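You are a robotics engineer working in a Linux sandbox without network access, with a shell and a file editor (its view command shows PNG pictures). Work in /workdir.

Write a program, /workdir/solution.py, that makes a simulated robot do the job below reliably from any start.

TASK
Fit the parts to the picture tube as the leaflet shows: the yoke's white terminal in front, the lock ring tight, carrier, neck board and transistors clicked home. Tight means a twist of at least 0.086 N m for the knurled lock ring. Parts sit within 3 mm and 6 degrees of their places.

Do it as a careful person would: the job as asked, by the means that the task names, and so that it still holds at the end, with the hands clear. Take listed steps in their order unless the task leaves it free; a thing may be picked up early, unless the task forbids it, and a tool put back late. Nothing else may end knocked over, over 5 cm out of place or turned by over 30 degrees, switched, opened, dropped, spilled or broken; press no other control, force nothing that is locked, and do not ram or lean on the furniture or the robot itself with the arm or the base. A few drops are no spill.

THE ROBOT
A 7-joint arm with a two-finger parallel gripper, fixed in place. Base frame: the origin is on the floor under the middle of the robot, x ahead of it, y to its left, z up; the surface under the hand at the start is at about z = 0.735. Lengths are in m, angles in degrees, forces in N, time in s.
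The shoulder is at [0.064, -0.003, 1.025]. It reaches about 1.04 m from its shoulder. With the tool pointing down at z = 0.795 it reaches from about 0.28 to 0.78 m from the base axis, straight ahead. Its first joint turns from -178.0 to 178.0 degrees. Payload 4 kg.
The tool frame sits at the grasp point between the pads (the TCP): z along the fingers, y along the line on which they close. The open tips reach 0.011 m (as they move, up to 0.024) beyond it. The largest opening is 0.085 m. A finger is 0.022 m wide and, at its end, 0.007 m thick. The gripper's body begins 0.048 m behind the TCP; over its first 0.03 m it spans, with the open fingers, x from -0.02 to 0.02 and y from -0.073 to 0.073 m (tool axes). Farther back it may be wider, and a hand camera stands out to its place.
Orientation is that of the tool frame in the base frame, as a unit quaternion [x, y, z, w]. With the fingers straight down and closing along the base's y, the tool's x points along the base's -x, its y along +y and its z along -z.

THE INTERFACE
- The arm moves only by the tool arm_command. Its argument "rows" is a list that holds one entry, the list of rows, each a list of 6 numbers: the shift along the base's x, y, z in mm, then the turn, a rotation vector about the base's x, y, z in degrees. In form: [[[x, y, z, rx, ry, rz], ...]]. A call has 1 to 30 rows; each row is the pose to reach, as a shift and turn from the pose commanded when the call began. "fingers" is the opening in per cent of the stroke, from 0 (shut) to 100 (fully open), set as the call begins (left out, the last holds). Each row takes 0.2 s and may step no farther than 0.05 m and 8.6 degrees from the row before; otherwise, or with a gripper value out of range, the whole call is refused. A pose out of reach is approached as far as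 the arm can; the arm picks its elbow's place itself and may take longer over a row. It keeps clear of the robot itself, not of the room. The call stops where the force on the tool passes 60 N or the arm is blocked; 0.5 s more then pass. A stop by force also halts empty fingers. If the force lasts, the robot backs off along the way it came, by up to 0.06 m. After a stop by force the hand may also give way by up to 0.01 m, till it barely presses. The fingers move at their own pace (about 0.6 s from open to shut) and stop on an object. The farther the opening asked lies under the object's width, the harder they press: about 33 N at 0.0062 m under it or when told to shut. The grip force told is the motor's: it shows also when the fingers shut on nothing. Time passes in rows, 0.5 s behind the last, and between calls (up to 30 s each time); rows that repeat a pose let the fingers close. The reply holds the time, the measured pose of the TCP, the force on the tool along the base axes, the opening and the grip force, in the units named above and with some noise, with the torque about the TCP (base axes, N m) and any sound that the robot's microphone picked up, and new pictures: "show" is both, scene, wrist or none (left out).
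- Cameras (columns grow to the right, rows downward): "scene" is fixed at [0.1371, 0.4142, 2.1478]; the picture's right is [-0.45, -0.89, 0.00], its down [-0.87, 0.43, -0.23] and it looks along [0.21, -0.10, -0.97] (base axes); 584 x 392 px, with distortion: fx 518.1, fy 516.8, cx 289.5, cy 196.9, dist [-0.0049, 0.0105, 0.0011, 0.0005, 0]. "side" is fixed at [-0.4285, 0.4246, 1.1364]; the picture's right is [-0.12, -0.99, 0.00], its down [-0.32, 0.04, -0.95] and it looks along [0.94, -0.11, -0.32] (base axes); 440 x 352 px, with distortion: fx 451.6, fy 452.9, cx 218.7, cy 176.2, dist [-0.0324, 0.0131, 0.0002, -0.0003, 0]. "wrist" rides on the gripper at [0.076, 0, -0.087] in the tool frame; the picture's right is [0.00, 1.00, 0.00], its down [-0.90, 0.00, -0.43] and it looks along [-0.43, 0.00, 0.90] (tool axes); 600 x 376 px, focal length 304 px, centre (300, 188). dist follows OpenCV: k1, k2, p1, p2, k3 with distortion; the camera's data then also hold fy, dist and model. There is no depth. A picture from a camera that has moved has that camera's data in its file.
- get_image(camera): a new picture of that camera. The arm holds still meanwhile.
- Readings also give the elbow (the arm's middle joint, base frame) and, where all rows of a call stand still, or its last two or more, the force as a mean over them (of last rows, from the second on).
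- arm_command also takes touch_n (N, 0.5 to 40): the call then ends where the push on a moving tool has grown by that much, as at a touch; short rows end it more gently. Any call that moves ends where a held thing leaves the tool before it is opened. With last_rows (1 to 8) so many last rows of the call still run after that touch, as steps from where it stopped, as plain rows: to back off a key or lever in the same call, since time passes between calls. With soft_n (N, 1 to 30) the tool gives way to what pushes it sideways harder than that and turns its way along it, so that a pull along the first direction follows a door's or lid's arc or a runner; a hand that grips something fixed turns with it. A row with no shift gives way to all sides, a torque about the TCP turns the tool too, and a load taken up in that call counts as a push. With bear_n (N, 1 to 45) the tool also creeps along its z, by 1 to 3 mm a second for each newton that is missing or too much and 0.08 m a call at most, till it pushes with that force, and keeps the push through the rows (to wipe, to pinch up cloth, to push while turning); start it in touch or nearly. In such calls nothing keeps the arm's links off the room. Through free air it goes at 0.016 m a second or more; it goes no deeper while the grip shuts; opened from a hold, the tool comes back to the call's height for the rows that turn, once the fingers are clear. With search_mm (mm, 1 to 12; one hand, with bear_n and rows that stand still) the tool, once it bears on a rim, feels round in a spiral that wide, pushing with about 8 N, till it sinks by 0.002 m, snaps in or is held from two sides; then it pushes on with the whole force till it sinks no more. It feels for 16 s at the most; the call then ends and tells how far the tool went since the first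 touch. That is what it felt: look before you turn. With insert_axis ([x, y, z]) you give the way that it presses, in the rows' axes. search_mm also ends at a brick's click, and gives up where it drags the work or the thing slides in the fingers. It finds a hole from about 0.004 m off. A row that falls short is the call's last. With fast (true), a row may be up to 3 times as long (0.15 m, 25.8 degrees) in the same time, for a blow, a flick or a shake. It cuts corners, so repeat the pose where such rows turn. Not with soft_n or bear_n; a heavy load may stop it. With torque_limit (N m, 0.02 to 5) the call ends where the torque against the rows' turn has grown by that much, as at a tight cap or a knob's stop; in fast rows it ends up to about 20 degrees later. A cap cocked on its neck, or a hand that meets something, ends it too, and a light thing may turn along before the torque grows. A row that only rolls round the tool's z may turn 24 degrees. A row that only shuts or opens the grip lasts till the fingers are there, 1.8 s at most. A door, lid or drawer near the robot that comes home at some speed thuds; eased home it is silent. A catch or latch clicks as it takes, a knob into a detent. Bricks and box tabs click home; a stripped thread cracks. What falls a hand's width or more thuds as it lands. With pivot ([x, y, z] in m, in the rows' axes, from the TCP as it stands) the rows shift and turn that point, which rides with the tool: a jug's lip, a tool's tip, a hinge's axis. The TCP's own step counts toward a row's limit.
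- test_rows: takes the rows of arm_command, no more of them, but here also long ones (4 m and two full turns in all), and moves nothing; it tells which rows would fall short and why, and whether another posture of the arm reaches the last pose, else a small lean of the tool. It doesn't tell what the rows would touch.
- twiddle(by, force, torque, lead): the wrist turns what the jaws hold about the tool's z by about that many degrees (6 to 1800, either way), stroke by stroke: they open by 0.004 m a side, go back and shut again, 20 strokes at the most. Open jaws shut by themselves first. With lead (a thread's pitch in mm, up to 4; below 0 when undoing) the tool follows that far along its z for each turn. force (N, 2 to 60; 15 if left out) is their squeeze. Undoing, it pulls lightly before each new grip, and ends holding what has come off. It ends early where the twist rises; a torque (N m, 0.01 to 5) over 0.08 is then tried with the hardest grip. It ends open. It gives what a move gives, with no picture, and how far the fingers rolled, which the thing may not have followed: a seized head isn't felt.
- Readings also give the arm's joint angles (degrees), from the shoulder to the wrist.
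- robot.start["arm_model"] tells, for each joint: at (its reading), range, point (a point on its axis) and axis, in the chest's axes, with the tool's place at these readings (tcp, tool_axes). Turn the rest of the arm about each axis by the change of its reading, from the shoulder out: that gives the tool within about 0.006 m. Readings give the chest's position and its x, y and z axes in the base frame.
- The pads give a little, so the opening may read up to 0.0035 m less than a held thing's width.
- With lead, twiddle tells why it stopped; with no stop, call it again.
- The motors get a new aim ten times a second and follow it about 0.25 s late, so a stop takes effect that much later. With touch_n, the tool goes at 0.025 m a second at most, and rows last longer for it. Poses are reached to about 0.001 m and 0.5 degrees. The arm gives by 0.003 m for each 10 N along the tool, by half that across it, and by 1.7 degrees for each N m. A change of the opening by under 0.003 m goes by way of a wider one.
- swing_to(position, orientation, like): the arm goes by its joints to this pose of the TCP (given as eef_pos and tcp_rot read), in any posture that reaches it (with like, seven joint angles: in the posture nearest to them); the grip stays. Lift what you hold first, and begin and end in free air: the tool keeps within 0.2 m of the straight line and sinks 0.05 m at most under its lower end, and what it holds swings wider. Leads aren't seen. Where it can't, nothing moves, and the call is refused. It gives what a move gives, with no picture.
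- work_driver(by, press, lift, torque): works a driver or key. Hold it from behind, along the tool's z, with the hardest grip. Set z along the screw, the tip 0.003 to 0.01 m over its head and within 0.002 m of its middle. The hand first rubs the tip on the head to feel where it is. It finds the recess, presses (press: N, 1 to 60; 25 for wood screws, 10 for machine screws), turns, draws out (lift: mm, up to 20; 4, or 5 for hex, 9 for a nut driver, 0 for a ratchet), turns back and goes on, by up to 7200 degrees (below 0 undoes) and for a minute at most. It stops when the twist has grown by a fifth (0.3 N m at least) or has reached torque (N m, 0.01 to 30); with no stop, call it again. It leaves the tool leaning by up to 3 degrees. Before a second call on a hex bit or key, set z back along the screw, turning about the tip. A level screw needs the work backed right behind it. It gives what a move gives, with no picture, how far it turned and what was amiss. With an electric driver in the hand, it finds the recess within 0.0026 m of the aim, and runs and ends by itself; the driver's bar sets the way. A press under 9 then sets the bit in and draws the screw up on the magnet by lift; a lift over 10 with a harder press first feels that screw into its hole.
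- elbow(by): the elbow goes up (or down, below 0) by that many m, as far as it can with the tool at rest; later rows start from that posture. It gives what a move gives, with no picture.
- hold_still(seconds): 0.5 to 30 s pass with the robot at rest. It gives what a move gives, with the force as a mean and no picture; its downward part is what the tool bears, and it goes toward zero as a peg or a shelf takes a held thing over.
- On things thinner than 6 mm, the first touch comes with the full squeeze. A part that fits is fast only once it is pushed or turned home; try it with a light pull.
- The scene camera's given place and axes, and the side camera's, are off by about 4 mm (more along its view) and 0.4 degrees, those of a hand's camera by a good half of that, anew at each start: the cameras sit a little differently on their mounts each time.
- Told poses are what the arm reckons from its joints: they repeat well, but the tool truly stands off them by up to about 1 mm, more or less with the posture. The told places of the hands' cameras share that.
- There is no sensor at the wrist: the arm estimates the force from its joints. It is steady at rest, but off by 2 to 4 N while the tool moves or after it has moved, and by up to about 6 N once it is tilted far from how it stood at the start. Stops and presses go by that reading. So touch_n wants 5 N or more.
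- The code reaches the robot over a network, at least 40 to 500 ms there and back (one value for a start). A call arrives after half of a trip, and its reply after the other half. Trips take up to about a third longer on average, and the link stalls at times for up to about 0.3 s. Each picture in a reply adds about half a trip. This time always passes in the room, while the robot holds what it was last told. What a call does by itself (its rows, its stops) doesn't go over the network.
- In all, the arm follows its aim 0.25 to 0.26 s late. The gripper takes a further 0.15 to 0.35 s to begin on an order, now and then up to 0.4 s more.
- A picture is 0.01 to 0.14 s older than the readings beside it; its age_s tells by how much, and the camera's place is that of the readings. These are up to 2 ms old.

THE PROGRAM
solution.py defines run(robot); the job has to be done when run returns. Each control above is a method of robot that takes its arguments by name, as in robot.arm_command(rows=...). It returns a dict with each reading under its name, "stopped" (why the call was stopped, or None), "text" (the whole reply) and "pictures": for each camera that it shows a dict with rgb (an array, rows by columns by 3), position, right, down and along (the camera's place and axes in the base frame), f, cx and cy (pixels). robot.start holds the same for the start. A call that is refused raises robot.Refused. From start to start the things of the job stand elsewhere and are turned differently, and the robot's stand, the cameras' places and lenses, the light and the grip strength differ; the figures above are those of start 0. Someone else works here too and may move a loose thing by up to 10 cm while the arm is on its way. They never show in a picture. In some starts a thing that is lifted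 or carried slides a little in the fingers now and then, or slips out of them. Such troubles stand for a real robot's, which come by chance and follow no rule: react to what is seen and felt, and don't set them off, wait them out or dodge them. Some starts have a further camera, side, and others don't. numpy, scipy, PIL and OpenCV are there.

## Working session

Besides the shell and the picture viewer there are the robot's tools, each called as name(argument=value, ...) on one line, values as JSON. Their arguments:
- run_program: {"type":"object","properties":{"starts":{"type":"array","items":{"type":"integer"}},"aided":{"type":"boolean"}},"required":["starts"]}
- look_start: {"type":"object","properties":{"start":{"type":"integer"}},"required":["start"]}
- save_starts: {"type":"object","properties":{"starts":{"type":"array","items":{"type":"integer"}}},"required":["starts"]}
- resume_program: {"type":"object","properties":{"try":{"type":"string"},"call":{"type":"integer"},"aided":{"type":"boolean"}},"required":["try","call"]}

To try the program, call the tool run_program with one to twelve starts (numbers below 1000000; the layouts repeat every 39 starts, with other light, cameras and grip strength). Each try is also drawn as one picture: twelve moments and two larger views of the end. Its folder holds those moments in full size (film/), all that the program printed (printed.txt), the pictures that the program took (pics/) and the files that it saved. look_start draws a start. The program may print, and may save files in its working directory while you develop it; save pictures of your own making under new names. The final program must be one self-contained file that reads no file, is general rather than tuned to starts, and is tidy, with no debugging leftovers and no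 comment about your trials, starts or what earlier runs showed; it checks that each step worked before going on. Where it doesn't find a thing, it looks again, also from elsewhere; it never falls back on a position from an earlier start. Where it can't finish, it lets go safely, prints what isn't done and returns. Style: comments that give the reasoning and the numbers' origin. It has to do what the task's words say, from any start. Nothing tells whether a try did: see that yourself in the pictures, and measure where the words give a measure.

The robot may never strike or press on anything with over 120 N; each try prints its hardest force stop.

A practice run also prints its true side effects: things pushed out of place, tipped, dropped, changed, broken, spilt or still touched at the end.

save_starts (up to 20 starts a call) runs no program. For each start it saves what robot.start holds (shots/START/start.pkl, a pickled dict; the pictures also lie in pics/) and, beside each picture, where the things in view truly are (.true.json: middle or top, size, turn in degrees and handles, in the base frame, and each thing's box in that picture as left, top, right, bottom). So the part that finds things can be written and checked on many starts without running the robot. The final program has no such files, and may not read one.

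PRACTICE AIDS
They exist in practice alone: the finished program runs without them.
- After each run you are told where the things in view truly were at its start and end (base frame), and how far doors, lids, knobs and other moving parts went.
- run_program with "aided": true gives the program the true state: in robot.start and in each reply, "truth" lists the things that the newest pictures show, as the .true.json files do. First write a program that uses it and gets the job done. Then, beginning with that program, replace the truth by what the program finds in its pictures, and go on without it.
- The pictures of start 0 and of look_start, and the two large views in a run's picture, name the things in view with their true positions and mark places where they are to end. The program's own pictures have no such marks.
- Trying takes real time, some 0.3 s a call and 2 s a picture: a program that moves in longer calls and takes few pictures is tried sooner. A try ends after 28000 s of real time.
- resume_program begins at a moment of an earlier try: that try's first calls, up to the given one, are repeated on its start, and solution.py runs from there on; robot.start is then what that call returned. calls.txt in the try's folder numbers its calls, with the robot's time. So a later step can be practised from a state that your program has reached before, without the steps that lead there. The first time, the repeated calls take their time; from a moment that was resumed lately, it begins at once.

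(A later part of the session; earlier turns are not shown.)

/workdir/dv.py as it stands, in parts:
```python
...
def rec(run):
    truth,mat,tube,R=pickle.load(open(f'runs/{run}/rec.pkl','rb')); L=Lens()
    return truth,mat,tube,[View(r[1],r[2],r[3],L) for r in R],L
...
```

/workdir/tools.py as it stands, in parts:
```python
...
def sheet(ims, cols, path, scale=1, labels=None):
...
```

```bash
cd /workdir; cat src/30_vision.py
```

```text
# ------------------------------------------------------------------------------------------ vision

FAINT = 4.0  # the slope, in levels a pixel, at which an edge stands out from the grain of a picture

# Hue as log(red / green) and log(blue / green) with grey at 0, then the range of log brightness.  All are
# taken relative to the mat in the same camera, which cancels the light's and the camera's cast.
COLOURS = {"mat": (-0.14, 0.15, -1.2, 0.3), "cradle": (-0.25, -0.15, -1.8, -0.2), "glass": (0, 0, -1.6, 0),
           "black": (0.04, -0.02, -3, -0.7), "white": (0, 0, -0.9, 1), "cream": (0.02, -0.07, -1.4, 1),
           "metal": (0, 0, -1.8, 1), "copper": (0.43, -0.33, -2, -0.6), "board": (0.3, -0.47, -1.6, 0),
           "orange": (0.45, -0.6, -1.8, 0.1), "red": (0.92, -0.07, -2.2, 0), "green": (-0.5, -0.5, -2.4, -0.2),
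           "blue": (-0.28, 0.62, -2.2, 0)}


def fingertip(opening):
    """How far the fingertips reach beyond the TCP; the linkage draws them back as it opens."""
    return np.interp(opening, [0, 12, 28, 42, 52, 66, 85], [24.1, 24.3, 23.9, 22.6, 20.6, 17.7, 11.3])


def lookup(image, pixels):
    """The image's values at any array of pixels, interpolated; 0 outside."""
    flat = np.asarray(pixels, np.float32).reshape(-1, 2)
    padded = np.resize(flat, (len(flat) // 512 + 1, 512, 2))
    values = cv2.remap(image, padded, None, cv2.INTER_LINEAR).reshape(-1, *image.shape[2:])
    return values[:len(flat)].reshape(*np.shape(pixels)[:-1], *image.shape[2:])


class Lens:
    """What is learnt about the wrist camera: how it sits off its told place, and its colour cast."""

    def __init__(self):
        self.offset = np.eye(4)
        self.mat_colour = np.array([105.0, 120, 135])


class View:
    """One picture of the wrist camera."""

    def __init__(self, picture, tool, opening, lens):
        self.rgb, self.focal = picture["rgb"], picture["f"]
        self.centre = np.array([picture["cx"], picture["cy"]]) - 0.5  # pixel middles lie at half numbers
        axes = np.stack([picture["right"], picture["down"], picture["along"]], 1)
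        self.told = pose(np.array(picture["position"]) * 1000, Rotation.from_matrix(axes).as_rotvec(degrees=True))
        self.tool, self.opening, self.lens = tool, opening, lens
        self.maps = {}

    @property
    def camera(self):
        return self.told @ self.lens.offset

    def pixels(self, points):
        camera = self.camera
        local = (points - camera[:3, 3]) @ camera[:3, :3]
        return local[..., :2] / np.maximum(local[..., 2:], 1) * self.focal + self.centre

    def on_level(self, pixels, height):
        """Where the rays through these pixels meet a level plane."""
        camera = self.camera
        rays = np.insert((pixels - self.centre) / self.focal, 2, 1, axis=-1) @ camera[:3, :3].T
        return camera[:3, 3] + rays * (height - camera[2, 3]) / np.minimum(rays[..., 2:], -1e-3)

    def eye(self, place):
        return moved(inv(place), self.camera[:3, 3])

    @cached_property
    def smooth(self):
        # The root evens out the contrast of edges in light and in shade.
        return cv2.GaussianBlur(16 * np.sqrt(self.rgb.astype(np.float32) + 4), (0, 0), 0.7)

    @cached_property
    def tones(self):
        """Each pixel's hue and brightness, in the measure of COLOURS."""
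        logs = np.log((cv2.GaussianBlur(self.rgb, (0, 0), 0.7) + 10.0) / (self.lens.mat_colour + 10))
        return np.dstack([logs[..., ::2] - logs[..., 1:2] + COLOURS["mat"][:2], logs.mean(2)])

    @cached_property
    def fingers(self):
        """A mask of the fingers, their links and the picture's margin."""
        mask = np.ones(self.rgb.shape[:2], np.uint8)
        mask[3:-3, 3:-3] = 0
        half, tip = self.opening / 2, fingertip(self.opening)
        for side in (1, -1):
            pad = grid([-11.5, 11.5], [half - 1, half + 8], [tip + 1, tip - 38])
            links = np.concatenate([grid([-14, 14], [half - 1, half + 20], [tip - 36]), grid([-20, 20], [8, 73], [-48])])
            back = grid([-11.5, 11.5], [half + 8, half + 15], [tip - 22, tip - 38])
            for corners in (np.concatenate([pad, back]), links):
                pixels = self.pixels(moved(self.tool, corners * [1, side, 1]))
                cv2.fillConvexPoly(mask, cv2.convexHull(np.round(pixels).astype(np.int32)), 1)
        return 1 - mask.astype(np.float32)

    @cached_property
    def slopes(self):
        """At each pixel the cosine and sine of twice the slope's direction, faded where there is no clear edge."""
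        dx, dy = (cv2.Sobel(self.smooth, -1, *order) / 8 for order in ((1, 0), (0, 1)))
        xx, yy, xy = (cv2.GaussianBlur((a * b).sum(2), (0, 0), 0.6) for a, b in ((dx, dx), (dy, dy), (dx, dy)))
        return np.dstack([xx - yy, 2 * xy]) / (xx + yy + FAINT ** 2)[..., None]

    def grain(self, pixels, normals, blur):
        """From 1 where a clear edge runs across the normal to -1 where one runs along it."""
        if blur not in self.maps:
            self.maps[blur] = cv2.GaussianBlur(self.slopes, (0, 0), blur + 0.01)
        x, y = normals.T
        return (lookup(self.maps[blur], pixels) * np.stack([x * x - y * y, 2 * x * y], 1)).sum(-1)

    def likeness(self, colour):
        """A map of how well each pixel suits a colour (0 to 1); shade and gloss change its strength, not its hue."""
        if colour not in self.maps:
            *hue, darkest, brightest = COLOURS[colour]
            hue, chroma, light = np.array(hue), self.tones[..., :2], self.tones[..., 2]
            strength = np.clip(chroma @ hue / (hue @ hue + 1e-6), 0.6, 1.5)
            off = norm(chroma - strength[..., None] * hue, axis=2) / (0.1 + 0.1 * norm(hue))
            beyond = np.maximum(np.maximum(darkest - light, light - brightest), 0) / 0.2
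            self.maps[colour] = np.exp(-(off ** 2 + beyond ** 2) / 2).astype(np.float32)
        return self.maps[colour]

    def shows(self, points, others=()):
        """Which points are in the picture and hidden neither by the hand nor by other (shape, place) pairs."""
        pixels = self.pixels(points)
        inside = ((pixels > 3) & (pixels < np.array(self.rgb.shape[1::-1]) - 4)).all(-1)
        local = moved(inv(self.tool), points)
        # The camera looks in between the pads, so they never hide what lies between them.
        between = (np.abs(local[:, 1]) < self.opening / 2 - 1) & (local[:, 2] > -15) & (local[:, 0] > -35)
        seen = inside & (between | (lookup(self.fingers, pixels) > 0.5))
        for shape, place in others:
            eye = self.eye(place)
            rays = moved(inv(place), points) - eye
            seen &= shape.cast(eye, unit(rays))[0] > norm(rays, axis=1) - 0.3
        return seen

    def outline(self, shape, place, others=()):
        """The shape's visible edge points (in its own frame), their weights and the edges' normals in the picture."""
        points, directions, weights = shape.outline(self.eye(place))
        seen = self.shows(moved(place, points), others)
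        points, directions = points[seen], directions[seen]
        run = self.pixels(moved(place, points + directions)) - self.pixels(moved(place, points - directions))
        # An edge seen end-on is crowded with points: weigh each by the length that it stands for.
        length = norm(run, axis=1) * norm(points - self.eye(place), axis=1) / (2 * self.focal)
        return points, weights[seen] * np.minimum(length, 1), unit(run)[:, ::-1] * [1, -1]

    def nearest_edges(self, pixels, normals, reach):
        """How far along each normal the nearest clear edge lies, and how clear it is (0 to 1)."""
        offsets = steps(reach + 1, 0.5)
        line = pixels[:, None] + offsets[:, None] * normals[:, None]
        along = normals[:, None, ::-1] * [1, -1]
        profile = sum(lookup(self.smooth, line + k * along) for k in (-1, 0, 1)) / 3
        slope, offsets = norm(profile[:, 2:] - profile[:, :-2], axis=2), offsets[2:-2]
        before, here, after = slope[:, :-2], slope[:, 1:-1], slope[:, 2:]
        clear = here ** 2 / (here ** 2 + FAINT ** 2) * ((here >= before) & (here > after))
        best = np.arange(len(pixels)), (clear * here ** 0.25 * np.exp(-(offsets / reach) ** 2)).argmax(1)
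        top = 0.25 * (before - after)[best] / np.minimum((before - 2 * here + after)[best], -1e-6)
        return offsets[best[1]] + np.clip(top, -0.25, 0.25), clear[best]


def solve(misses, spread, start):
    """Robust least squares: misses(x) gives (pixel misses, weights, scale); x is drawn to 0 within its spread."""
    x = start.copy()
    nudges = np.eye(len(x)) * 0.01
    for _ in range(3):
        miss, weight, scale = misses(x)
        slopes = np.stack([(misses(x + nudge)[0] - miss) / 0.01 for nudge in nudges], 1)
        # Neighbouring edge points err together, so each counts as if it were good to about 1 px.
        weighted = slopes.T * (weight / (1 + (miss / scale) ** 2) ** 2)
        x -= np.linalg.solve(weighted @ slopes + np.diag(spread ** -2.0), weighted @ miss + x / spread ** 2)
    return x


def fit(views, shape, start, spread, others=(), reaches=(3, 2, 1.5, 1.5), calibrate=False):
    """The place near start at which the shape's edges fall on the views' edges.

    spread tells how far it may shift (x, y, z) and turn (x, y, z) in its own frame.  With calibrate the
    camera's offset is fitted too, within 4 mm and 0.5 degrees: twice what its told place is off by.
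    """
    lens, first = views[0].lens, views[0].lens.offset
    spread = np.array([*spread, *([4, 4, 4, 0.5, 0.5, 0.5] if calibrate else [])], float)
    pivot, x = pose(shape.middle), np.zeros(len(spread))

    def place_at(x):
        if calibrate:
            lens.offset = first @ pose(x[6:9], x[9:])
        return start @ pivot @ pose(x[:3], x[3:6]) @ inv(pivot)

    for reach in reaches:
        place, matches, weights = place_at(x), [], []
        for view in views:
            points, weight, normals = view.outline(shape, place, others)
            pixels = view.pixels(moved(place, points))
            off, clear = view.nearest_edges(pixels, normals, reach)
            matches.append((view, points, pixels + off[:, None] * normals, normals))
            weights.append(weight * clear)

        def misses(x):
            place = place_at(x)
            miss = [((view.pixels(moved(place, points)) - target) * normals).sum(1)
                    for view, points, target, normals in matches]
            return np.concatenate(miss), np.concatenate(weights), 0.6 * reach

        x = solve(misses, spread, x)
    return place_at(x)


def support(views, shape, place, others=()):
    """The weight of the shape's edge points that meet an edge in the views, and the weight of all that show."""
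    met = shown = 0
    for view in views:
        points, weights, normals = view.outline(shape, place, others)
        pixels = view.pixels(moved(place, points))
        off, clear = view.nearest_edges(pixels, normals, 1.5)
        met += weights @ (np.exp(-(off / 0.9) ** 2) * np.sqrt(clear * np.maximum(view.grain(pixels, normals, 0), 0)))
        shown += weights.sum()
    return met, shown


def tint(view, shape, place, shifts, others=()):
    """How well the picture's colours suit the shape (0 to 1), for each shift of its place."""
    points, colours = shape.patches(view.eye(place))
    points = moved(place, points)
    seen = view.shows(points, others)
    shares = [lookup(view.likeness(colour), view.pixels(points[seen & (colours == colour)][:40] + shifts[:, None])).mean(1)
              for colour in sorted(set(colours[seen]))]
    return np.mean(shares, 0) if shares else np.zeros(len(shifts))


def merit(views, shape, place, others=()):
    """How sure it is (0 to 1) that the shape is at this place: it needs both its edges and its colours."""
    met, shown = support(views, shape, place, others)
    colour = np.mean([tint(view, shape, place, np.zeros((1, 3)), others)[0] for view in views])
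    # The 10 keeps a sliver that shows beside a finger from passing for the whole part.
    return met / (shown + 10) * np.clip(0.2 + 1.3 * colour, 0, 1)


def scan(view, shape, seeds, shifts, step, others=()):
    """Tries every seed pose at every shift (a grid with this step); gives each seed's best place, best first."""
    found = []
    for seed in seeds:
        points, weights, normals = view.outline(shape, seed, others)
        if len(points) < 12:
            continue
        some = slice(None, None, len(points) // 200 + 1)
        blur = round(0.4 * step * view.focal / norm(view.eye(seed) - shape.middle))
        edges = view.grain(view.pixels(moved(seed, points[some]) + shifts[:, None]), normals[some], blur)
        score = edges @ weights[some] / (weights[some].sum() + 10) + 0.3 * tint(view, shape, seed, shifts, others)
        found.append((score.max(), pose(shifts[score.argmax()]) @ seed))
    return [place for _, place in sorted(found, key=lambda entry: -entry[0])]


def best_fit(views, shape, starts, spread, others=()):
    """Fits from each start; gives the best place and its merit."""
    places = [fit(views, shape, start, spread, others) for start in starts]
    return max(((place, merit(views, shape, place, others)) for place in places),
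               key=lambda entry: entry[1], default=(None, 0))


def best_turn(views, part, place, angles, others=()):
    """The part turned about its own axis to where its tab, lug or terminal is best borne out."""
    def evidence(turned):
        met, shown = support(views, part.shape, turned, others)
        return met - 0.45 * shown  # edge points that meet nothing count against it

    return max((place @ spin(angle) for angle in angles), key=evidence)


def sightings(view, part):
    """The spots on the bench where edges and the part's colour come thickest."""
    size = 12 * view.focal / (view.camera[2, 3] - MAT)
    density = cv2.GaussianBlur(view.likeness(part.colour) * norm(view.slopes, axis=2) * view.fingers, (0, 0), size)
    peaks = (density == cv2.dilate(density, np.ones((int(3 * size),) * 2))) & (density > 0.015)
    pixels = np.argwhere(peaks)[np.argsort(-density[peaks]), ::-1]
    return view.on_level(pixels, part.level + part.shape.middle[2])


def attitudes(part, tilt):
    """The ways that the part can lie at this tilt, near enough to each other for a fit to take over."""
    if not tilt:
        return [spin(yaw) for yaw in (range(0, part.period, 15) if part.angular else [0])]
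    sides = range(0, part.period, 90) if part.angular else [0]
    return [spin(way) @ pose(turn=(tilt, 0, 0)) @ spin(side) for side in sides
            for way in range(0, 360, 15 if part.angular or tilt > 45 else 45)]


def locate(view, part, spot, reach, tilts, others=(), guesses=()):
    """Looks for a loose part within reach of a spot; gives its place and the merit of that."""
    shape, starts, loose = part.shape, list(guesses), [4, 4, 5, 8, 8, 8]
    step = max(1.5, reach / 10)
    shifts = grid(steps(reach, step), steps(reach, step), [0])
    for tilt in tilts:
        seeds = []
        for attitude in attitudes(part, tilt):
            middle, bottom = moved(attitude, shape.middle), moved(attitude, shape.edges[0])[:, 2].min()
            height = MAT + middle[2] - bottom if tilt > 45 else part.level + shape.middle[2]
            seeds.append(pose(view.on_level(view.pixels(spot), height) - middle) @ attitude)
        starts += scan(view, shape, seeds, shifts, step, others)[:2]
    place, score = best_fit([view], shape, starts, loose, others)
    if score > 0.25 and part.period and not part.angular:
        turned = best_turn([view], part, place, range(0, part.period, 6), others)
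        place, score = best_fit([view], shape, [turned], loose, others)
    # One view leaves height and tilt a little unsure; a part that nearly stands on a known level does stand on it.
    if score > 0.25 and tilt_of(place) < 15:
        pixel = view.pixels(moved(place, shape.middle))
        flat = [pose(view.on_level(pixel, level + shape.middle[2])) @ spin(yaw_of(place)) @ pose(-shape.middle)
                for level in {part.level, MAT, BENCH, PEG_BOARD if part.level > PEG_BOARD else MAT}]
        standing = best_fit([view], shape, flat, [3, 3, 0.3, 0.01, 0.01, 5], others)
        if standing[1] > score - 0.05:
            return standing
    return place, score


def find_mat(picture):
    """The mat's rough place from the overhead camera, and how clearly it stands out.

    The mat is the one large oblong that is bluer than the wood round it.
    """
    cell = 5
    span = steps(1000, cell)
    axes = np.stack([picture["right"], picture["down"], picture["along"]])
    local = (grid(span + 400, span, [MAT]) - np.array(picture["position"]) * 1000) @ axes.T
    matrix = np.array([[picture["f"], 0, picture["cx"]], [0, picture.get("fy", picture["f"]), picture["cy"]], [0, 0, 1]])
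    pixels = cv2.projectPoints(local, np.zeros(3), np.zeros(3), matrix, np.array(picture.get("dist", [0] * 5), float))[0]
    rgb = lookup(picture["rgb"].astype(np.float32), pixels.reshape(len(span), len(span), 2)) + 20
    blue = np.clip(np.log(rgb[..., 2] / rgb[..., 0]), -0.25, 0.25)
    sizes = [np.round(2 * MAT_SHAPE.high[1::-1] / cell).astype(int) + 12 * k for k in (-1, 0, 1)]
    best = (-np.inf,)
    for yaw in range(-90, 90, 2):
        level = cv2.warpAffine(blue, cv2.getRotationMatrix2D((len(span) // 2,) * 2, -yaw, 1), blue.shape)
        sums = np.diff([cv2.boxFilter(level, -1, tuple(size), normalize=False) for size in sizes], axis=0)
        inside, outside = sums / np.diff(np.prod(sizes, 1))[:, None, None]  # two bands along the mat's edge
        i, j = np.unravel_index((inside - outside).argmax(), blue.shape)
        best = max(best, (inside[i, j] - outside[i, j], yaw, span[i], span[j]))
    contrast, yaw, x, y = best
    place = pose((400, 0, 0), (0, 0, yaw)) @ pose((x, y, 0))
    return place @ spin(180 * (place[:2, 3] @ place[:2, 1] < 0)), contrast
```

```bash
cd /workdir; cat src/40_arm.py; cat /tmp/job.py; cat dv.py; cat t6.py
```

```text
# --------------------------------------------------------------------------------------------- arm

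# From the arm's model: its first two axes meet here, the links are 420 and 314 long, and the wrist's
# middle lies 310 behind the TCP.  712 of the full 734 keeps the elbow bent.
SHOULDER, UPPER_ARM, FOREARM, HAND, STRETCH = np.array([60.0, 0, 1025]), 420, 314, 310, 712
DOWN = pose(turn=(180, 0, 0))  # fingers down, camera toward +x


class Setback(Exception):
    """A step did not work; the reason is the message."""


def bearing(place):
    return np.degrees(np.arctan2(place[1] - SHOULDER[1], place[0] - SHOULDER[0]))


def split(tool):
    """The tool's lean off the vertical (a rotation vector) and its roll: 0 with the camera on the far side."""
    axis = np.cross([0, 0, -1], tool[:3, 2])
    lean = unit(axis) * np.degrees(np.arctan2(norm(axis), -tool[2, 2]))
    return lean, wrap(yaw_of(pose(turn=-lean) @ tool) - bearing(tool[:3, 3]))


def join(place, lean, roll):
    return pose(place, lean) @ spin(roll + bearing(place)) @ DOWN


def to_wrist(tool):
    return tool[:3, 3] - HAND * tool[:3, 2] - SHOULDER


def reachable(tool):
    """Whether the elbow, the sixth joint (117 degrees) and the seventh (175) all keep off their ends."""
    wrist = to_wrist(tool)
    length = norm(wrist)
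    if not 260 < length <= STRETCH or abs(split(tool)[1]) > 150:
        return False
    rise = np.arcsin(wrist[2] / length) - np.arccos((length ** 2 + FOREARM ** 2 - UPPER_ARM ** 2) / (2 * length * FOREARM))
    return np.array([*np.cos(rise) * unit(wrist[:2]), np.sin(rise)]) @ tool[:3, 2] > np.cos(np.radians(110))


def within_reach(tool):
    """The same place, with the fingers pointing outward as far as it takes to reach it."""
    lean, tool = spin(bearing(tool[:3, 3])), tool.copy()
    outward = (lean @ pose(turn=(0, -0.5, 0)) @ inv(lean))[:3, :3]
    for _ in range(100):
        if norm(to_wrist(tool)) <= STRETCH:
            break
        tool[:3, :3] = outward @ tool[:3, :3]
    return tool


def route(start, goals, step=40):
    """Poses from start through the goals.  The roll never passes 180, where the seventh joint ends."""
    poses = []
    for goal in goals:
        first, last = (np.array([*tool[:3, 3], *split(tool)[0], split(tool)[1]]) for tool in (start, goal))
        turn = abs(last[6] - first[6]) + norm(last[3:6] - first[3:6]) + abs(bearing(last) - bearing(first))
        for between in np.linspace(first, last, int(max(norm(last[:3] - first[:3]) / step, turn / 6)) + 2)[1:]:
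            poses.append(within_reach(join(between[:3], between[3:6], between[6])))
        start = goal
    return poses


class Arm:
    """The robot's controls in terms of poses."""

    def __init__(self, robot):
        self.robot, self.lens, self.clicks = robot, Lens(), 0
        self.note(robot.start, True)

    def note(self, reply, adrift):
        """Takes in a reply; adrift says that the commanded pose is now the measured one."""
        self.reply, self.opening = reply, reply["width"] * 1000
        self.tool = pose(np.array(reply["eef_pos"]) * 1000, Rotation.from_quat(reply["tcp_rot"]).as_rotvec(degrees=True))
        self.clicks += any(line.startswith("heard") and ("snap" in line or "click" in line)
                           for line in reply["text"].splitlines())
        if adrift:
            self.aim = self.tool.copy()

    def send(self, poses, look=False, **options):
        """Runs through the poses; tells whether it got to the last."""
        while poses:
            # A call takes 30 rows, and a rotation vector is only unambiguous under 180 degrees.
            turns = [turn_of(tool @ inv(self.aim)) for tool in poses[:30]]
            count = next((k for k, turn in enumerate(turns) if k and norm(turn) > 160), len(turns))
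            rows = [[*map(float, tool[:3, 3] - self.aim[:3, 3]), *map(float, turn)] for tool, turn in zip(poses, turns[:count])]
            last, poses = poses[count - 1], poses[count:]
            reply = self.robot.arm_command(rows=[rows], show="wrist" if look and not poses else "none", **options)
            short = bool(reply["stopped"]) or "out of reach" in reply["text"]
            self.aim = last
            self.note(reply, short)
            if short:
                return False
        return True

    def move(self, *goals, opening=None, step=40, **options):
        """A move through free air, with one more row at the end for the arm to come to rest."""
        if opening is not None:
            options["fingers"] = min(100.0, opening / 0.85)
        poses = route(self.aim, goals, step)
        if not self.send(poses + poses[-1:], **options):
            raise Setback(self.reply["stopped"] or "a pose was out of reach")

    def settle(self, goal):
        """The joints stick by up to 1 mm; aiming past the goal by most of the miss brings that under 0.4."""
        for _ in range(3):
            miss = goal[:3, 3] - self.tool[:3, 3]
            if norm(miss[:2]) < 0.4:
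                break
            self.send([pose(0.7 * miss) @ self.aim] * 2)

    def feel(self, shift, force, **options):
        """Goes slowly by a shift, and no farther than to a touch of this force; tells whether it touched."""
        count = int(np.clip(np.ceil(norm(shift) / 2), 1, 30))
        return not self.send([pose(np.array(shift) * (k + 1) / count) @ self.aim for k in range(count)], touch_n=force, **options)

    def set_fingers(self, opening, **options):
        self.send([self.aim] * 4, fingers=min(100.0, opening / 0.85), **options)

    def swing(self, tool):
        """Goes to a pose in the plain posture, elbow up and no joint wound up."""
        like = [bearing(tool[:3, 3]), 30, 0, 65, 0, 85, split(tool)[1]]
        self.note(self.robot.swing_to(position=list(tool[:3, 3] / 1000), like=[float(angle) for angle in like],
                                      orientation=list(Rotation.from_matrix(tool[:3, :3]).as_quat())), True)

    def view(self):
        """The wrist picture that came with the last reply, or else a new one."""
        if "wrist" not in self.reply["pictures"]:
            self.send([self.aim], look=True)
        return View(self.reply["pictures"]["wrist"], self.tool, self.opening, self.lens)


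FLAT = [3, 3, 0.01, 0.01, 0.01, 3]
def run(robot):
    import pickle
    arm = Arm(robot); rec=[]
    def view(tag):
        v=arm.view(); rec.append((tag,arm.reply['pictures']['wrist'],arm.tool,arm.opening,arm.reply.get('truth'),arm.reply['joint angles'])); return v
    mat, contrast = find_mat(robot.start["pictures"]["scene"])
    tube = mat @ pose((0, 55, 0))
    over = lambda x,y,z,h: tube @ pose((x,y,z),(0,0,90+h)) @ DOWN
    arm.move(raised(arm.aim, max(0,1050 - arm.aim[2,3])), opening=85)
    arm.swing(within_reach(over(0,0,1070,0)))
    v = view('first')
    place, m = best_fit([v], TUBE, scan(v, TUBE, [tube @ spin(a) for a in steps(6, 2)], grid(steps(45, 3), steps(45, 3), [0]), 3)[:3], FLAT)
    print('tube', m, place[:3,3]); tube = place
    views=[v]
    for h in (0,-90,90):
        arm.move(over(0,0,1000,h), look=True); views.append(view('cal'))
    arm.move(over(0,-70,1010,0), look=True); views.append(view('cal'))
    for x,y in ((-270,-40),(180,-40),(330,-40)):
        arm.move(over(x,y,1000,0),over(x,y,950,0), look=True); view('survey'); arm.move(over(x,y,1000,0))
    pickle.dump((robot.start['truth'],mat,tube,rec),open('rec.pkl','wb'))
from final import *
import tools, json, glob, pickle, time
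from tools import sheet, loadpic
np.set_printoptions(suppress=True,precision=2,linewidth=200)
def mount(n):
    s=tools.start(n); T=np.eye(4); T[:3,:3]=Rotation.from_quat(s['tcp_rot']).as_matrix(); T[:3,3]=np.array(s['eef_pos'])*1000
    return inv(T)@View(s['pictures']['wrist'],T,85,Lens()).told
def tubepose(n):
    o,R=tools.tube(n); return pose(o*1000,(0,0,np.degrees(np.arctan2(R[1,0],R[0,0]))))
def load(path,n,lens,opening=85):
    p=loadpic(path); v=View(p,None,opening,lens); v.tool=v.told@inv(mount(n)); return v
def overlay(v,shape,place,half=None,size=400,others=(),draw=True):
    c=v.pixels(moved(place,shape.middle))
    if half is None: half=np.abs(v.pixels(moved(place,shape.edges[0]))-c).max()*1.2+3
    k=size/2/half
    M=np.array([[k,0,size/2-k*c[0]],[0,k,size/2-k*c[1]]])
    im=cv2.warpAffine(v.rgb,M,(size,size),flags=cv2.INTER_CUBIC)
    im=(255*(im/255.)**0.75).astype(np.uint8)
    if draw:
        P,W,N=v.outline(shape,place,others)
        for p,w in zip(v.pixels(moved(place,P))*k+M[:,2],W):
            cv2.circle(im,(int(p[0]*8),int(p[1]*8)),9,(0,255,0) if w>0.52 else (0,255,255),-1,cv2.LINE_AA,3)
    return im
def evid(views,shape,place):
    s=0;n=0
    for v in views:
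        P,W,N=v.outline(shape,place)
        off,cl=v.nearest_edges(v.pixels(moved(place,P)),N,2.5)
        s+=(W*cl*(np.exp(-(off/0.6)**2)+0.5*np.exp(-(off/1.6)**2))).sum(); n+=W.sum()
    return s/n
def tune(make,prm,views,place,spread=[3,3,.01,.01,.01,2],rounds=(2.0,1.0,0.5)):
    prm=dict(prm)
    for r in rounds:
        for k in prm:
            c=prm[k]+np.linspace(-r,r,11)
            e=[evid(views,make(**{**prm,k:x}),place) for x in c]
            prm[k]=round(float(c[np.argmax(e)]),2)
        place=fit(views,make(**prm),place,spread)
    print(prm,round(max(e),3)); return make(**prm),place
def rec(run):
    truth,mat,tube,R=pickle.load(open(f'runs/{run}/rec.pkl','rb')); L=Lens()
    return truth,mat,tube,[View(r[1],r[2],r[3],L) for r in R],L
def tpose(t):
    P=pose((*np.array(t['centre'][:2])*1000,t['foot_top_z'][0]*1000),(0,0,t['yaw']))
    if 'clamp' in t['name']: P=P@pose((-3.6,0,0))
    if 'tube' in t['name']: P[2,3]=0
    return P
SH={'picture tube':TUBE,'deflection yoke':YOKE,'yoke clamp':CLAMP,'ring carrier':CARRIER,'white spacer ring':SPACER,'knurled lock ring':LOCK_RING,'neck board':BOARD}
for c in ('red','black','blue'): SH[c+' magnet ring']=magnet_ring(c)
for c in ('red','green','blue'): SH[c+' gun transistor']=transistor(c)
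from dv import *
parts=leaflet(); kinds={p.shape:p for p in parts}.values()
for n in (6,15,28,29):
    truth,mat,tube,V,L=rec(f'011_start{n}'); TF=tpose(truth[0])
    L.mat_colour=np.median(lookup(V[0].rgb,V[0].pixels(moved(mat,grid(steps(120,10),np.arange(-150,-60,10),[MAT])))),0)
    p=fit(V[:5],TUBE,tube,[5,5,.01,.01,.01,2],reaches=(10,8,6,4,3,2,1.5,1.5),calibrate=True); t=time.time()
    print('==',n,[round(merit([v],TUBE,p),2) for v in V[:5]])
    for part in kinds:
        out=[];k=0
        for v in V[5:]:
            for s in sightings(v,part)[:6]:
                q=moved(inv(p),s)
                if q[1]<-260 or abs(q[0])<95 and abs(q[1])<80: continue
                k+=1
                P,m=locate(v,part,s,30,(0,25) if part.name=='clamp' else (0,),[(TUBE,p)])
                if m>0.25:
                    c=[t for t in truth if SH[t['name']].solids[0].colour==part.shape.solids[0].colour and norm((inv(p)@P)[:2,3]-(inv(TF)@tpose(t))[:2,3])<12]
                    if c: d=inv(inv(TF)@tpose(c[0]))@inv(p)@P; out.append(f"{m:.2f}({d[0,3]:.1f},{d[1,3]:.1f},{d[2,3]:.1f},y{wrap(yaw_of(d),part.period or 1):.0f},t{tilt_of(d):.0f})")
                    else: out.append(f"F{m:.2f}@{(inv(p)@P)[:3,3].round()}")
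        print(part.name,k,*out)
    print(time.time()-t)
```

View /workdir/start0/pics/000_scene.png

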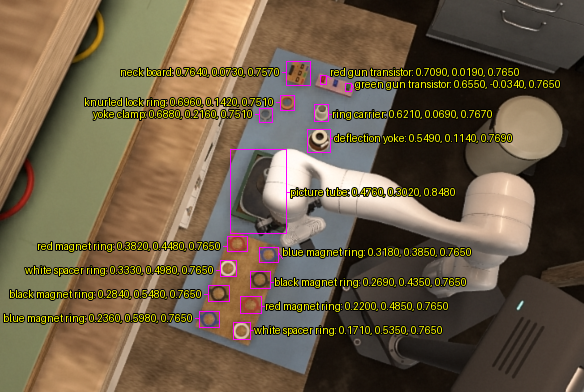

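```bash
cd /workdir; cat tools.py; cat probe.py; ls runs; ls runs/011_start6 runs/011_start6/pics; ls shots/6 shots/6/pics
```

```text
import numpy as np, cv2, pickle, json, glob
from PIL import Image
def sheet(ims, cols, path, scale=1, labels=None):
    ims=[cv2.resize(i,None,fx=scale,fy=scale,interpolation=cv2.INTER_CUBIC if scale>1 else cv2.INTER_AREA) if scale!=1 else i for i in ims]
    h=max(i.shape[0] for i in ims); w=max(i.shape[1] for i in ims)
    rows=(len(ims)+cols-1)//cols
    S=np.zeros((rows*h,cols*w,3),np.uint8)
    for k,i in enumerate(ims):
        if i.ndim==2: i=np.dstack([i]*3)
        i=np.ascontiguousarray(i).copy()
        if labels is not None: cv2.putText(i,str(labels[k]),(3,14),cv2.FONT_HERSHEY_SIMPLEX,0.5,(255,255,0),1,cv2.LINE_AA)
        S[k//cols*h:k//cols*h+i.shape[0],k%cols*w:k%cols*w+i.shape[1]]=i
    Image.fromarray(S).save(path)
def start(n): return pickle.load(open(f'/workdir/shots/{n}/start.pkl','rb'))
def truth(n,cam='scene'): return json.load(open(f'/workdir/shots/{n}/pics/000_{cam}.true.json'))['things']
def ray(p,uv):
    uv=np.asarray(uv,float).reshape(-1,2)
    K=np.array([[p['f'],0,p['cx']],[0,p.get('fy',p['f']),p['cy']],[0,0,1]])
    n=cv2.undistortPoints(uv.reshape(-1,1,2),K,np.asarray(p.get('dist',np.zeros(5)),float)).reshape(-1,2)
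    d=n[:,:1]*np.asarray(p['right'])+n[:,1:]*np.asarray(p['down'])+np.asarray(p['along'])
    return d/np.linalg.norm(d,axis=1,keepdims=True)
def proj(p,X):
    X=np.asarray(X,float); sh=X.shape[:-1]; X=X.reshape(-1,3)-np.asarray(p['position'])
    z=X@np.asarray(p['along']); x=X@np.asarray(p['right'])/z; y=X@np.asarray(p['down'])/z
    if 'dist' in p:
        k1,k2,p1,p2,k3=p['dist']; r=x*x+y*y; c=1+k1*r+k2*r*r+k3*r**3
        x,y=x*c+2*p1*x*y+p2*(r+2*x*x),y*c+p1*(r+2*y*y)+2*p2*x*y
    return np.stack([x*p['f']+p['cx'],y*p.get('fy',p['f'])+p['cy']],-1).reshape(*sh,2)
def tri(obs):
    A=np.zeros((3,3));b=np.zeros(3)
    for p,uv in obs:
        d=ray(p,uv)[0]; M=np.eye(3)-np.outer(d,d); A+=M; b+=M@np.asarray(p['position'])
    return np.linalg.solve(A,b)
def onz(p,uv,z):
    d=ray(p,uv); o=np.asarray(p['position'])
    return o+d*((z-o[2])/d[:,2:3])
def tube(n):
    tb=[x for x in truth(n) if x['name']=='picture tube'][0]
    a=np.radians(tb['yaw'])
    return np.array([*tb['centre'][:2],0]),np.array([[np.cos(a),-np.sin(a),0],[np.sin(a),np.cos(a),0],[0,0,1]])
def loadpic(path):
    p=json.load(open(path.replace('.png','.json'))); p={k:(np.array(v) if isinstance(v,list) else v) for k,v in p.items()}
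    p['rgb']=np.array(Image.open(path).convert('RGB')); return p
import numpy as np
from scipy.spatial.transform import Rotation as Rot
np.set_printoptions(suppress=True,precision=1,linewidth=200)
def pose(p=(0,0,0),R=np.eye(3)):
    M=np.eye(4); M[:3,:3]=R; M[:3,3]=p; return M
def turn(v): return Rot.from_rotvec(v,degrees=True).as_matrix()
def rv(R): return Rot.from_matrix(R).as_rotvec(degrees=True)
DOWN=np.diag([1.,-1,-1])   # camera toward +x
SH=np.array([60,0,1025.])
def wrap(a): return (a+180)%360-180
def az(p): return np.degrees(np.arctan2(p[1]-SH[1],p[0]-SH[0]))
def reach(M): return np.linalg.norm(M[:3,3]-310*M[:3,2]-SH)
def split(M):
    z=M[:3,2]; ax=np.cross([0,0,-1],z); s=np.linalg.norm(ax)
    lean=ax/max(s,1e-9)*np.degrees(np.arctan2(s,-z[2])); x=turn(-lean)@M[:3,0]
    return lean,wrap(np.degrees(np.arctan2(x[1],x[0]))-az(M[:3,3]))
def join(p,lean,roll): return pose(p,turn(lean)@turn([0,0,roll+az(p)])@DOWN)
def within(M):
    a=np.radians(az(M[:3,3])); M=M.copy()
    for _ in range(80):
        if reach(M)<=715: break
        M[:3,:3]=turn(0.5*np.array([np.sin(a),-np.cos(a),0]))@M[:3,:3]
    return M
class Arm:
    def __init__(s,r): s.r=r; s.note(r.start); s.aim=s.pose.copy(); s.watch=None
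    def note(s,rep):
        s.rep=rep; s.pose=pose(np.array(rep['eef_pos'])*1000,Rot.from_quat(rep['tcp_rot']).as_matrix())
        for l in rep['text'].split('\n'):
            if l.startswith('heard') or 'out of reach' in l: print('     ',rep['t'],l[:150])
        if rep['stopped'] and 'changed by as much' not in rep['stopped']: print('     ',rep['t'],'STOP',rep['stopped'][:150],'w',rep['width'])
        if getattr(s,'watch',None): s.watch()
    def send(s,P,**kw):
        while P:
            n=1
            while n<min(30,len(P)) and np.linalg.norm(rv(P[n][:3,:3]@s.aim[:3,:3].T))<160: n+=1
            rows=[[*map(float,M[:3,3]-s.aim[:3,3]),*map(float,rv(M[:3,:3]@s.aim[:3,:3].T))] for M in P[:n]]
            s.aim=P[n-1].copy(); P=P[n:]
            s.note(s.r.arm_command(rows=[rows],**{k:v for k,v in kw.items() if k!='show' or not P}))
            if s.rep['stopped'] or 'out of reach' in s.rep['text']: s.aim=s.pose.copy(); return False
        return True
    def line(s,A,B,step=40):
        (l0,r0),(l1,r1)=split(A),split(B)
        n=int(np.ceil(max(np.linalg.norm(B[:3,3]-A[:3,3])/step,(abs(r1-r0)+np.linalg.norm(l1-l0)+abs(az(A[:3,3])-az(B[:3,3])))/7,1)))
        return [join(A[:3,3]+(B[:3,3]-A[:3,3])*t,l0+(l1-l0)*t,r0+(r1-r0)*t) for t in np.arange(1,n+1)/n]
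    def go(s,*W,step=40,**kw):
        P=[];A=s.aim
        for B in W: P+=[within(M) for M in s.line(A,B,step)]; A=B
        return s.send(P+[P[-1]],**kw)
    def settle(s,M):
        for k in range(3):
            e=M[:3,3]-s.pose[:3,3]
            if np.linalg.norm(e[:2])<0.4: break
            N=s.aim.copy(); N[:3,3]+=0.7*e; s.send([N,N])
    def down(s,d,n,step=2,**kw):
        k=int(np.ceil(d/step)); return s.send([pose([0,0,-d*(i+1)/k])@s.aim for i in range(k)],touch_n=n,**kw)
    def grip(s,w,**kw): s.send([s.aim]*4,fingers=w/0.85,**kw)
def up(M,z): M=M.copy(); M[2,3]=z; return M
EXT=lambda w:np.interp(w,[0,12,28,42,52,66,85],[24.1,24.3,23.9,22.6,20.6,17.7,11.3])
def run(robot):
    A=Arm(robot)
    T0=robot.start['truth']; tb=T0[0]; ty=tb['yaw']
    TF=pose([*np.array(tb['centre'][:2])*1000,0],turn([0,0,ty])); loc=lambda c:(np.linalg.inv(TF)@[*np.array(c)*1000,1])[:3]
    at=lambda x,y,z,h:TF@pose([x,y,z],turn([0,0,90+h])@DOWN)
    H=at(0,0,1060,0)
    A.note(robot.swing_to(position=list(H[:3,3]/1000),orientation=list(Rot.from_matrix(H[:3,:3]).as_quat()),like=[az(H[:3,3]),30,0,65,0,85,0])); A.aim=A.pose.copy()
    print('posture',A.rep['joint angles'])
    jobs=[('deflection yoke',46,37,838,[0]),('yoke clamp',32,2,884,[90,-90]),('ring carrier',29,28,894,[0])]
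    jobs+=[(n,42,-1.5,898+3*i,[0]) for i,n in enumerate(['black magnet ring']*2+['white spacer ring']+['red magnet ring']*2+['white spacer ring']+['blue magnet ring']*2)]
    jobs+=[('knurled lock ring',42,2,928,[0]),('neck board',52,4,942,[90,-90]),('red gun transistor',12,12,954.5,[90]),('green gun transistor',12,12,954.5,[90]),('blue gun transistor',12,12,954.5,[90])]
    known={}
    def things(): return A.rep.get('truth',[])
    def watch():
        for t in things():
            if 'magnet' in t['name'] or 'spacer' in t['name']: continue
            c=loc(t['centre'])
            if t['name'] in known and t['name']!=st['held'] and np.linalg.norm(known[t['name']][0]-c)>6: print('      MOVED',A.rep['t'],t['name'],known[t['name']],c,t['yaw']-ty,t['tilt'],'tool',loc(A.pose[:3,3]/1000))
            known[t['name']]=(c,t['yaw']-ty)
        if st['held']:
            L=[t for t in things() if t['name']==st['held']]
            if L:
                t=min(L,key=lambda t:np.linalg.norm(np.array(t['centre'])*1000-A.pose[:3,3]))
                q=(np.linalg.inv(A.pose)@[*np.array(t['centre'])*1000,1])[:3]
                x=A.pose[:3,0]; q=np.r_[q,wrap(t['yaw']-np.degrees(np.arctan2(x[1],x[0]))),t['tilt']-np.linalg.norm(split(A.pose)[0])]
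                if st['q'] is not None and (np.linalg.norm((q-st['q'])[:3])>1.6 or np.abs(q-st['q'])[3:].max()>2.2):
                    print('      SLID',A.rep['t'],st['held'],'after',round(A.rep['t']-st['t'],1),st['q'],'->',q,'w',A.rep['width'],'at',loc(t['centre']),t['tilt']); st['q']=q
                if st['q'] is None: st['q']=q
    st=dict(held=None,q=None); A.watch=watch
    for name,w,tip,seat,hs in jobs:
        side=-1 if 'magnet' in name or 'spacer' in name else 1
        for attempt in range(2):
            A.go(up(A.aim,1030),at(side*(170 if side<0 else 230),0,1000,0),fingers=min(100,(w+13)/0.85),show='wrist' if side<0 else 'none')
            if side>0: A.note(robot.arm_command(rows=[[[0]*6]],show='wrist'))
            L=[t for t in things() if t['name']==name and t['centre'][2]<0.83]
            if not L and attempt==0: L=[t for t in T0 if t['name']==name and side>0]
            if not L: print(name,'not seen'); break
            t=L[0]; ok=False
            for k in range(3):
                c=np.array(t['centre'])*1000; foot=t['foot_top_z'][0]*1000
                if 'clamp' in name: c-=turn([0,0,t['yaw']])@[3.8,0,0]
                opts=[(h,pose([*c[:2],foot+tip+EXT(w)],turn([0,0,t['yaw']+90+h])@DOWN)) for h in hs]
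                h,G=min(opts,key=lambda o:abs(split(o[1])[1]))
                if 'lock' in name or 'carrier' in name or 'spacer' in name: G=join(G[:3,3],np.zeros(3),0)
                if reach(G)>714 or t['tilt']>5: print(name,'awkward',loc(t['centre']),t['tilt']); break
                A.go(up(G,max(G[2,3]+70,min(A.aim[2,3],900))),up(G,G[2,3]+35),show='wrist')
                L=[u for u in things() if u['name']==name]
                if not L: print(name,'gone'); break
                u=min(L,key=lambda u:np.linalg.norm(np.array(u['centre'])-t['centre']))
                if np.linalg.norm(np.array(u['centre'])-t['centre'])<0.003: ok=True; break
                print('      moved on the way',name,loc(t['centre']),loc(u['centre']),u['yaw']-t['yaw']); t=u
            if not ok: break
            A.down(35,8,step=3); A.grip(0)
            if abs(A.rep['width']*1000-w)>2: print(name,'bad width',A.rep['width']); A.grip(w+13); continue
            st.update(held=name,q=None,t=A.rep['t']); watch()
            dx={'red g':-22,'blue ':22}.get(name[:5],0) if 'gun' in name else 0; dy=-6 if 'gun' in name else 0
            E=at(dx,dy,max(seat+tip+EXT(w),905),h); z0=(966 if 'gun' in name else 956)+tip+EXT(w)
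            ok=A.go(up(G,G[2,3]+50)) and A.go(up(at(side*150,0,1030,h),1030)) and A.go(up(E,1030),up(E,z0),show='wrist')
            if not ok or A.rep['width']*1000<w-3:
                print(name,'LOST'); A.note(robot.arm_command(rows=[[[0]*6]*5],show='both')); st['held']=None
                print('      lies',[(loc(t['centre']),t['yaw']-ty,t['tilt']) for t in things() if t['name']==name]); continue
            A.settle(up(E,z0)); A.down(z0-E[2,3]+(4 if seat>890 and w!=42 else 0),10,step=max(1,(z0-E[2,3])/25))
            short=A.pose[2,3]-E[2,3]; st['held']=None
            if 'lock' in name:
                A.note(robot.twiddle(by=1440,force=15,torque=0.12,lead=2)); A.aim=A.pose.copy()
            else: A.grip(w+9)
            print(name,'put, short',round(short,1),A.rep['t']); break
    A.go(up(A.aim,1030))
003_start5
004_start5
005_start5
006_start5
007_start5
008_start5
009_start5
010_start0
010_start1
010_start11
010_start12
010_start2
010_start20
010_start3
010_start8
011_start15
011_start28
011_start29
011_start6
012_start12
runs/011_start6:
calls.txt
film
film.png
pics
printed.txt
rec.pkl
solution.py

runs/011_start6/pics:
000_scene.json
000_scene.png
000_side.json
000_side.png
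000_wrist.json
000_wrist.png
004_wrist.json
004_wrist.png
005_wrist.json
005_wrist.png
006_wrist.json
006_wrist.png
010_wrist.json
010_wrist.png
011_wrist.json
011_wrist.png
013_wrist.json
013_wrist.png
015_wrist.json
015_wrist.png
018_wrist.json
018_wrist.png
shots/6:
pics
start.pkl

shots/6/pics:
000_scene.json
000_scene.png
000_scene.true.json
000_side.json
000_side.png
000_side.true.json
000_wrist.json
000_wrist.png
000_wrist.true.json
```

```bash
cd /workdir; cat > t7.py <<'E'
from dv import *
ims=[]
for n in (6,28):
    truth,mat,tube,V,L=rec(f'011_start{n}')
    ims+=[V[0].rgb,V[5].rgb,V[7].rgb]
sheet(ims,3,'tmp/a.png')
for t in truth: print(t)
E
python t7.py; cat runs/011_start6/printed.txt | head -30
```

```text
{'name': 'picture tube', 'centre': [0.535, 0.388, 0.848], 'size': [0.2, 0.166, 0.205], 'yaw': -45.0, 'tilt': 0, 'foot_top_z': [0.746, 0.951]}
{'name': 'deflection yoke', 'centre': [0.61, 0.201, 0.769], 'size': [0.064, 0.061, 0.046], 'yaw': -80.0, 'tilt': 0, 'foot_top_z': [0.746, 0.792]}
{'name': 'yoke clamp', 'centre': [0.831, 0.061, 0.747], 'size': [0.042, 0.032, 0.01], 'yaw': -83.0, 'tilt': 24, 'foot_top_z': [0.731, 0.762]}
{'name': 'black magnet ring', 'centre': [0.339, 0.631, 0.765], 'size': [0.042, 0.055, 0.003], 'yaw': -45.0, 'tilt': 0, 'foot_top_z': [0.764, 0.767]}
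{'name': 'black magnet ring', 'centre': [0.325, 0.518, 0.765], 'size': [0.042, 0.055, 0.003], 'yaw': -45.0, 'tilt': 0, 'foot_top_z': [0.764, 0.767]}
{'name': 'white spacer ring', 'centre': [0.226, 0.616, 0.765], 'size': [0.042, 0.04, 0.003], 'yaw': -45.0, 'tilt': 0, 'foot_top_z': [0.764, 0.767]}
{'name': 'red magnet ring', 'centre': [0.438, 0.533, 0.765], 'size': [0.042, 0.055, 0.003], 'yaw': -45.0, 'tilt': 0, 'foot_top_z': [0.764, 0.767]}
{'name': 'red magnet ring', 'centre': [0.276, 0.567, 0.765], 'size': [0.042, 0.055, 0.003], 'yaw': -45.0, 'tilt': 0, 'foot_top_z': [0.764, 0.767]}
{'name': 'white spacer ring', 'centre': [0.389, 0.582, 0.765], 'size': [0.042, 0.04, 0.003], 'yaw': -45.0, 'tilt': 0, 'foot_top_z': [0.764, 0.767]}
{'name': 'blue magnet ring', 'centre': [0.375, 0.469, 0.765], 'size': [0.042, 0.055, 0.003], 'yaw': -45.0, 'tilt': 0, 'foot_top_z': [0.764, 0.767]}
{'name': 'blue magnet ring', 'centre': [0.289, 0.68, 0.765], 'size': [0.042, 0.055, 0.003], 'yaw': -45.0, 'tilt': 0, 'foot_top_z': [0.764, 0.767]}
{'name': 'ring carrier', 'centre': [0.683, 0.157, 0.767], 'size': [0.042, 0.04, 0.042], 'yaw': -45.0, 'tilt': 0, 'foot_top_z': [0.746, 0.788]}
{'name': 'knurled lock ring', 'centre': [0.757, 0.232, 0.751], 'size': [0.042, 0.04, 0.01], 'yaw': -45.0, 'tilt': 0, 'foot_top_z': [0.746, 0.756]}
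{'name': 'neck board', 'centre': [0.826, 0.163, 0.757], 'size': [0.066, 0.052, 0.021], 'yaw': -45.0, 'tilt': 0, 'foot_top_z': [0.746, 0.767]}
{'name': 'red gun transistor', 'centre': [0.771, 0.109, 0.765], 'size': [0.014, 0.012, 0.026], 'yaw': -45.0, 'tilt': 0, 'foot_top_z': [0.752, 0.778]}
{'name': 'green gun transistor', 'centre': [0.718, 0.055, 0.765], 'size': [0.014, 0.012, 0.026], 'yaw': -45.0, 'tilt': 0, 'foot_top_z': [0.752, 0.778]}
tube 0.7224285136656063 [ 4.47307066e+02  3.47030396e+02 -6.14350271e-04]
```

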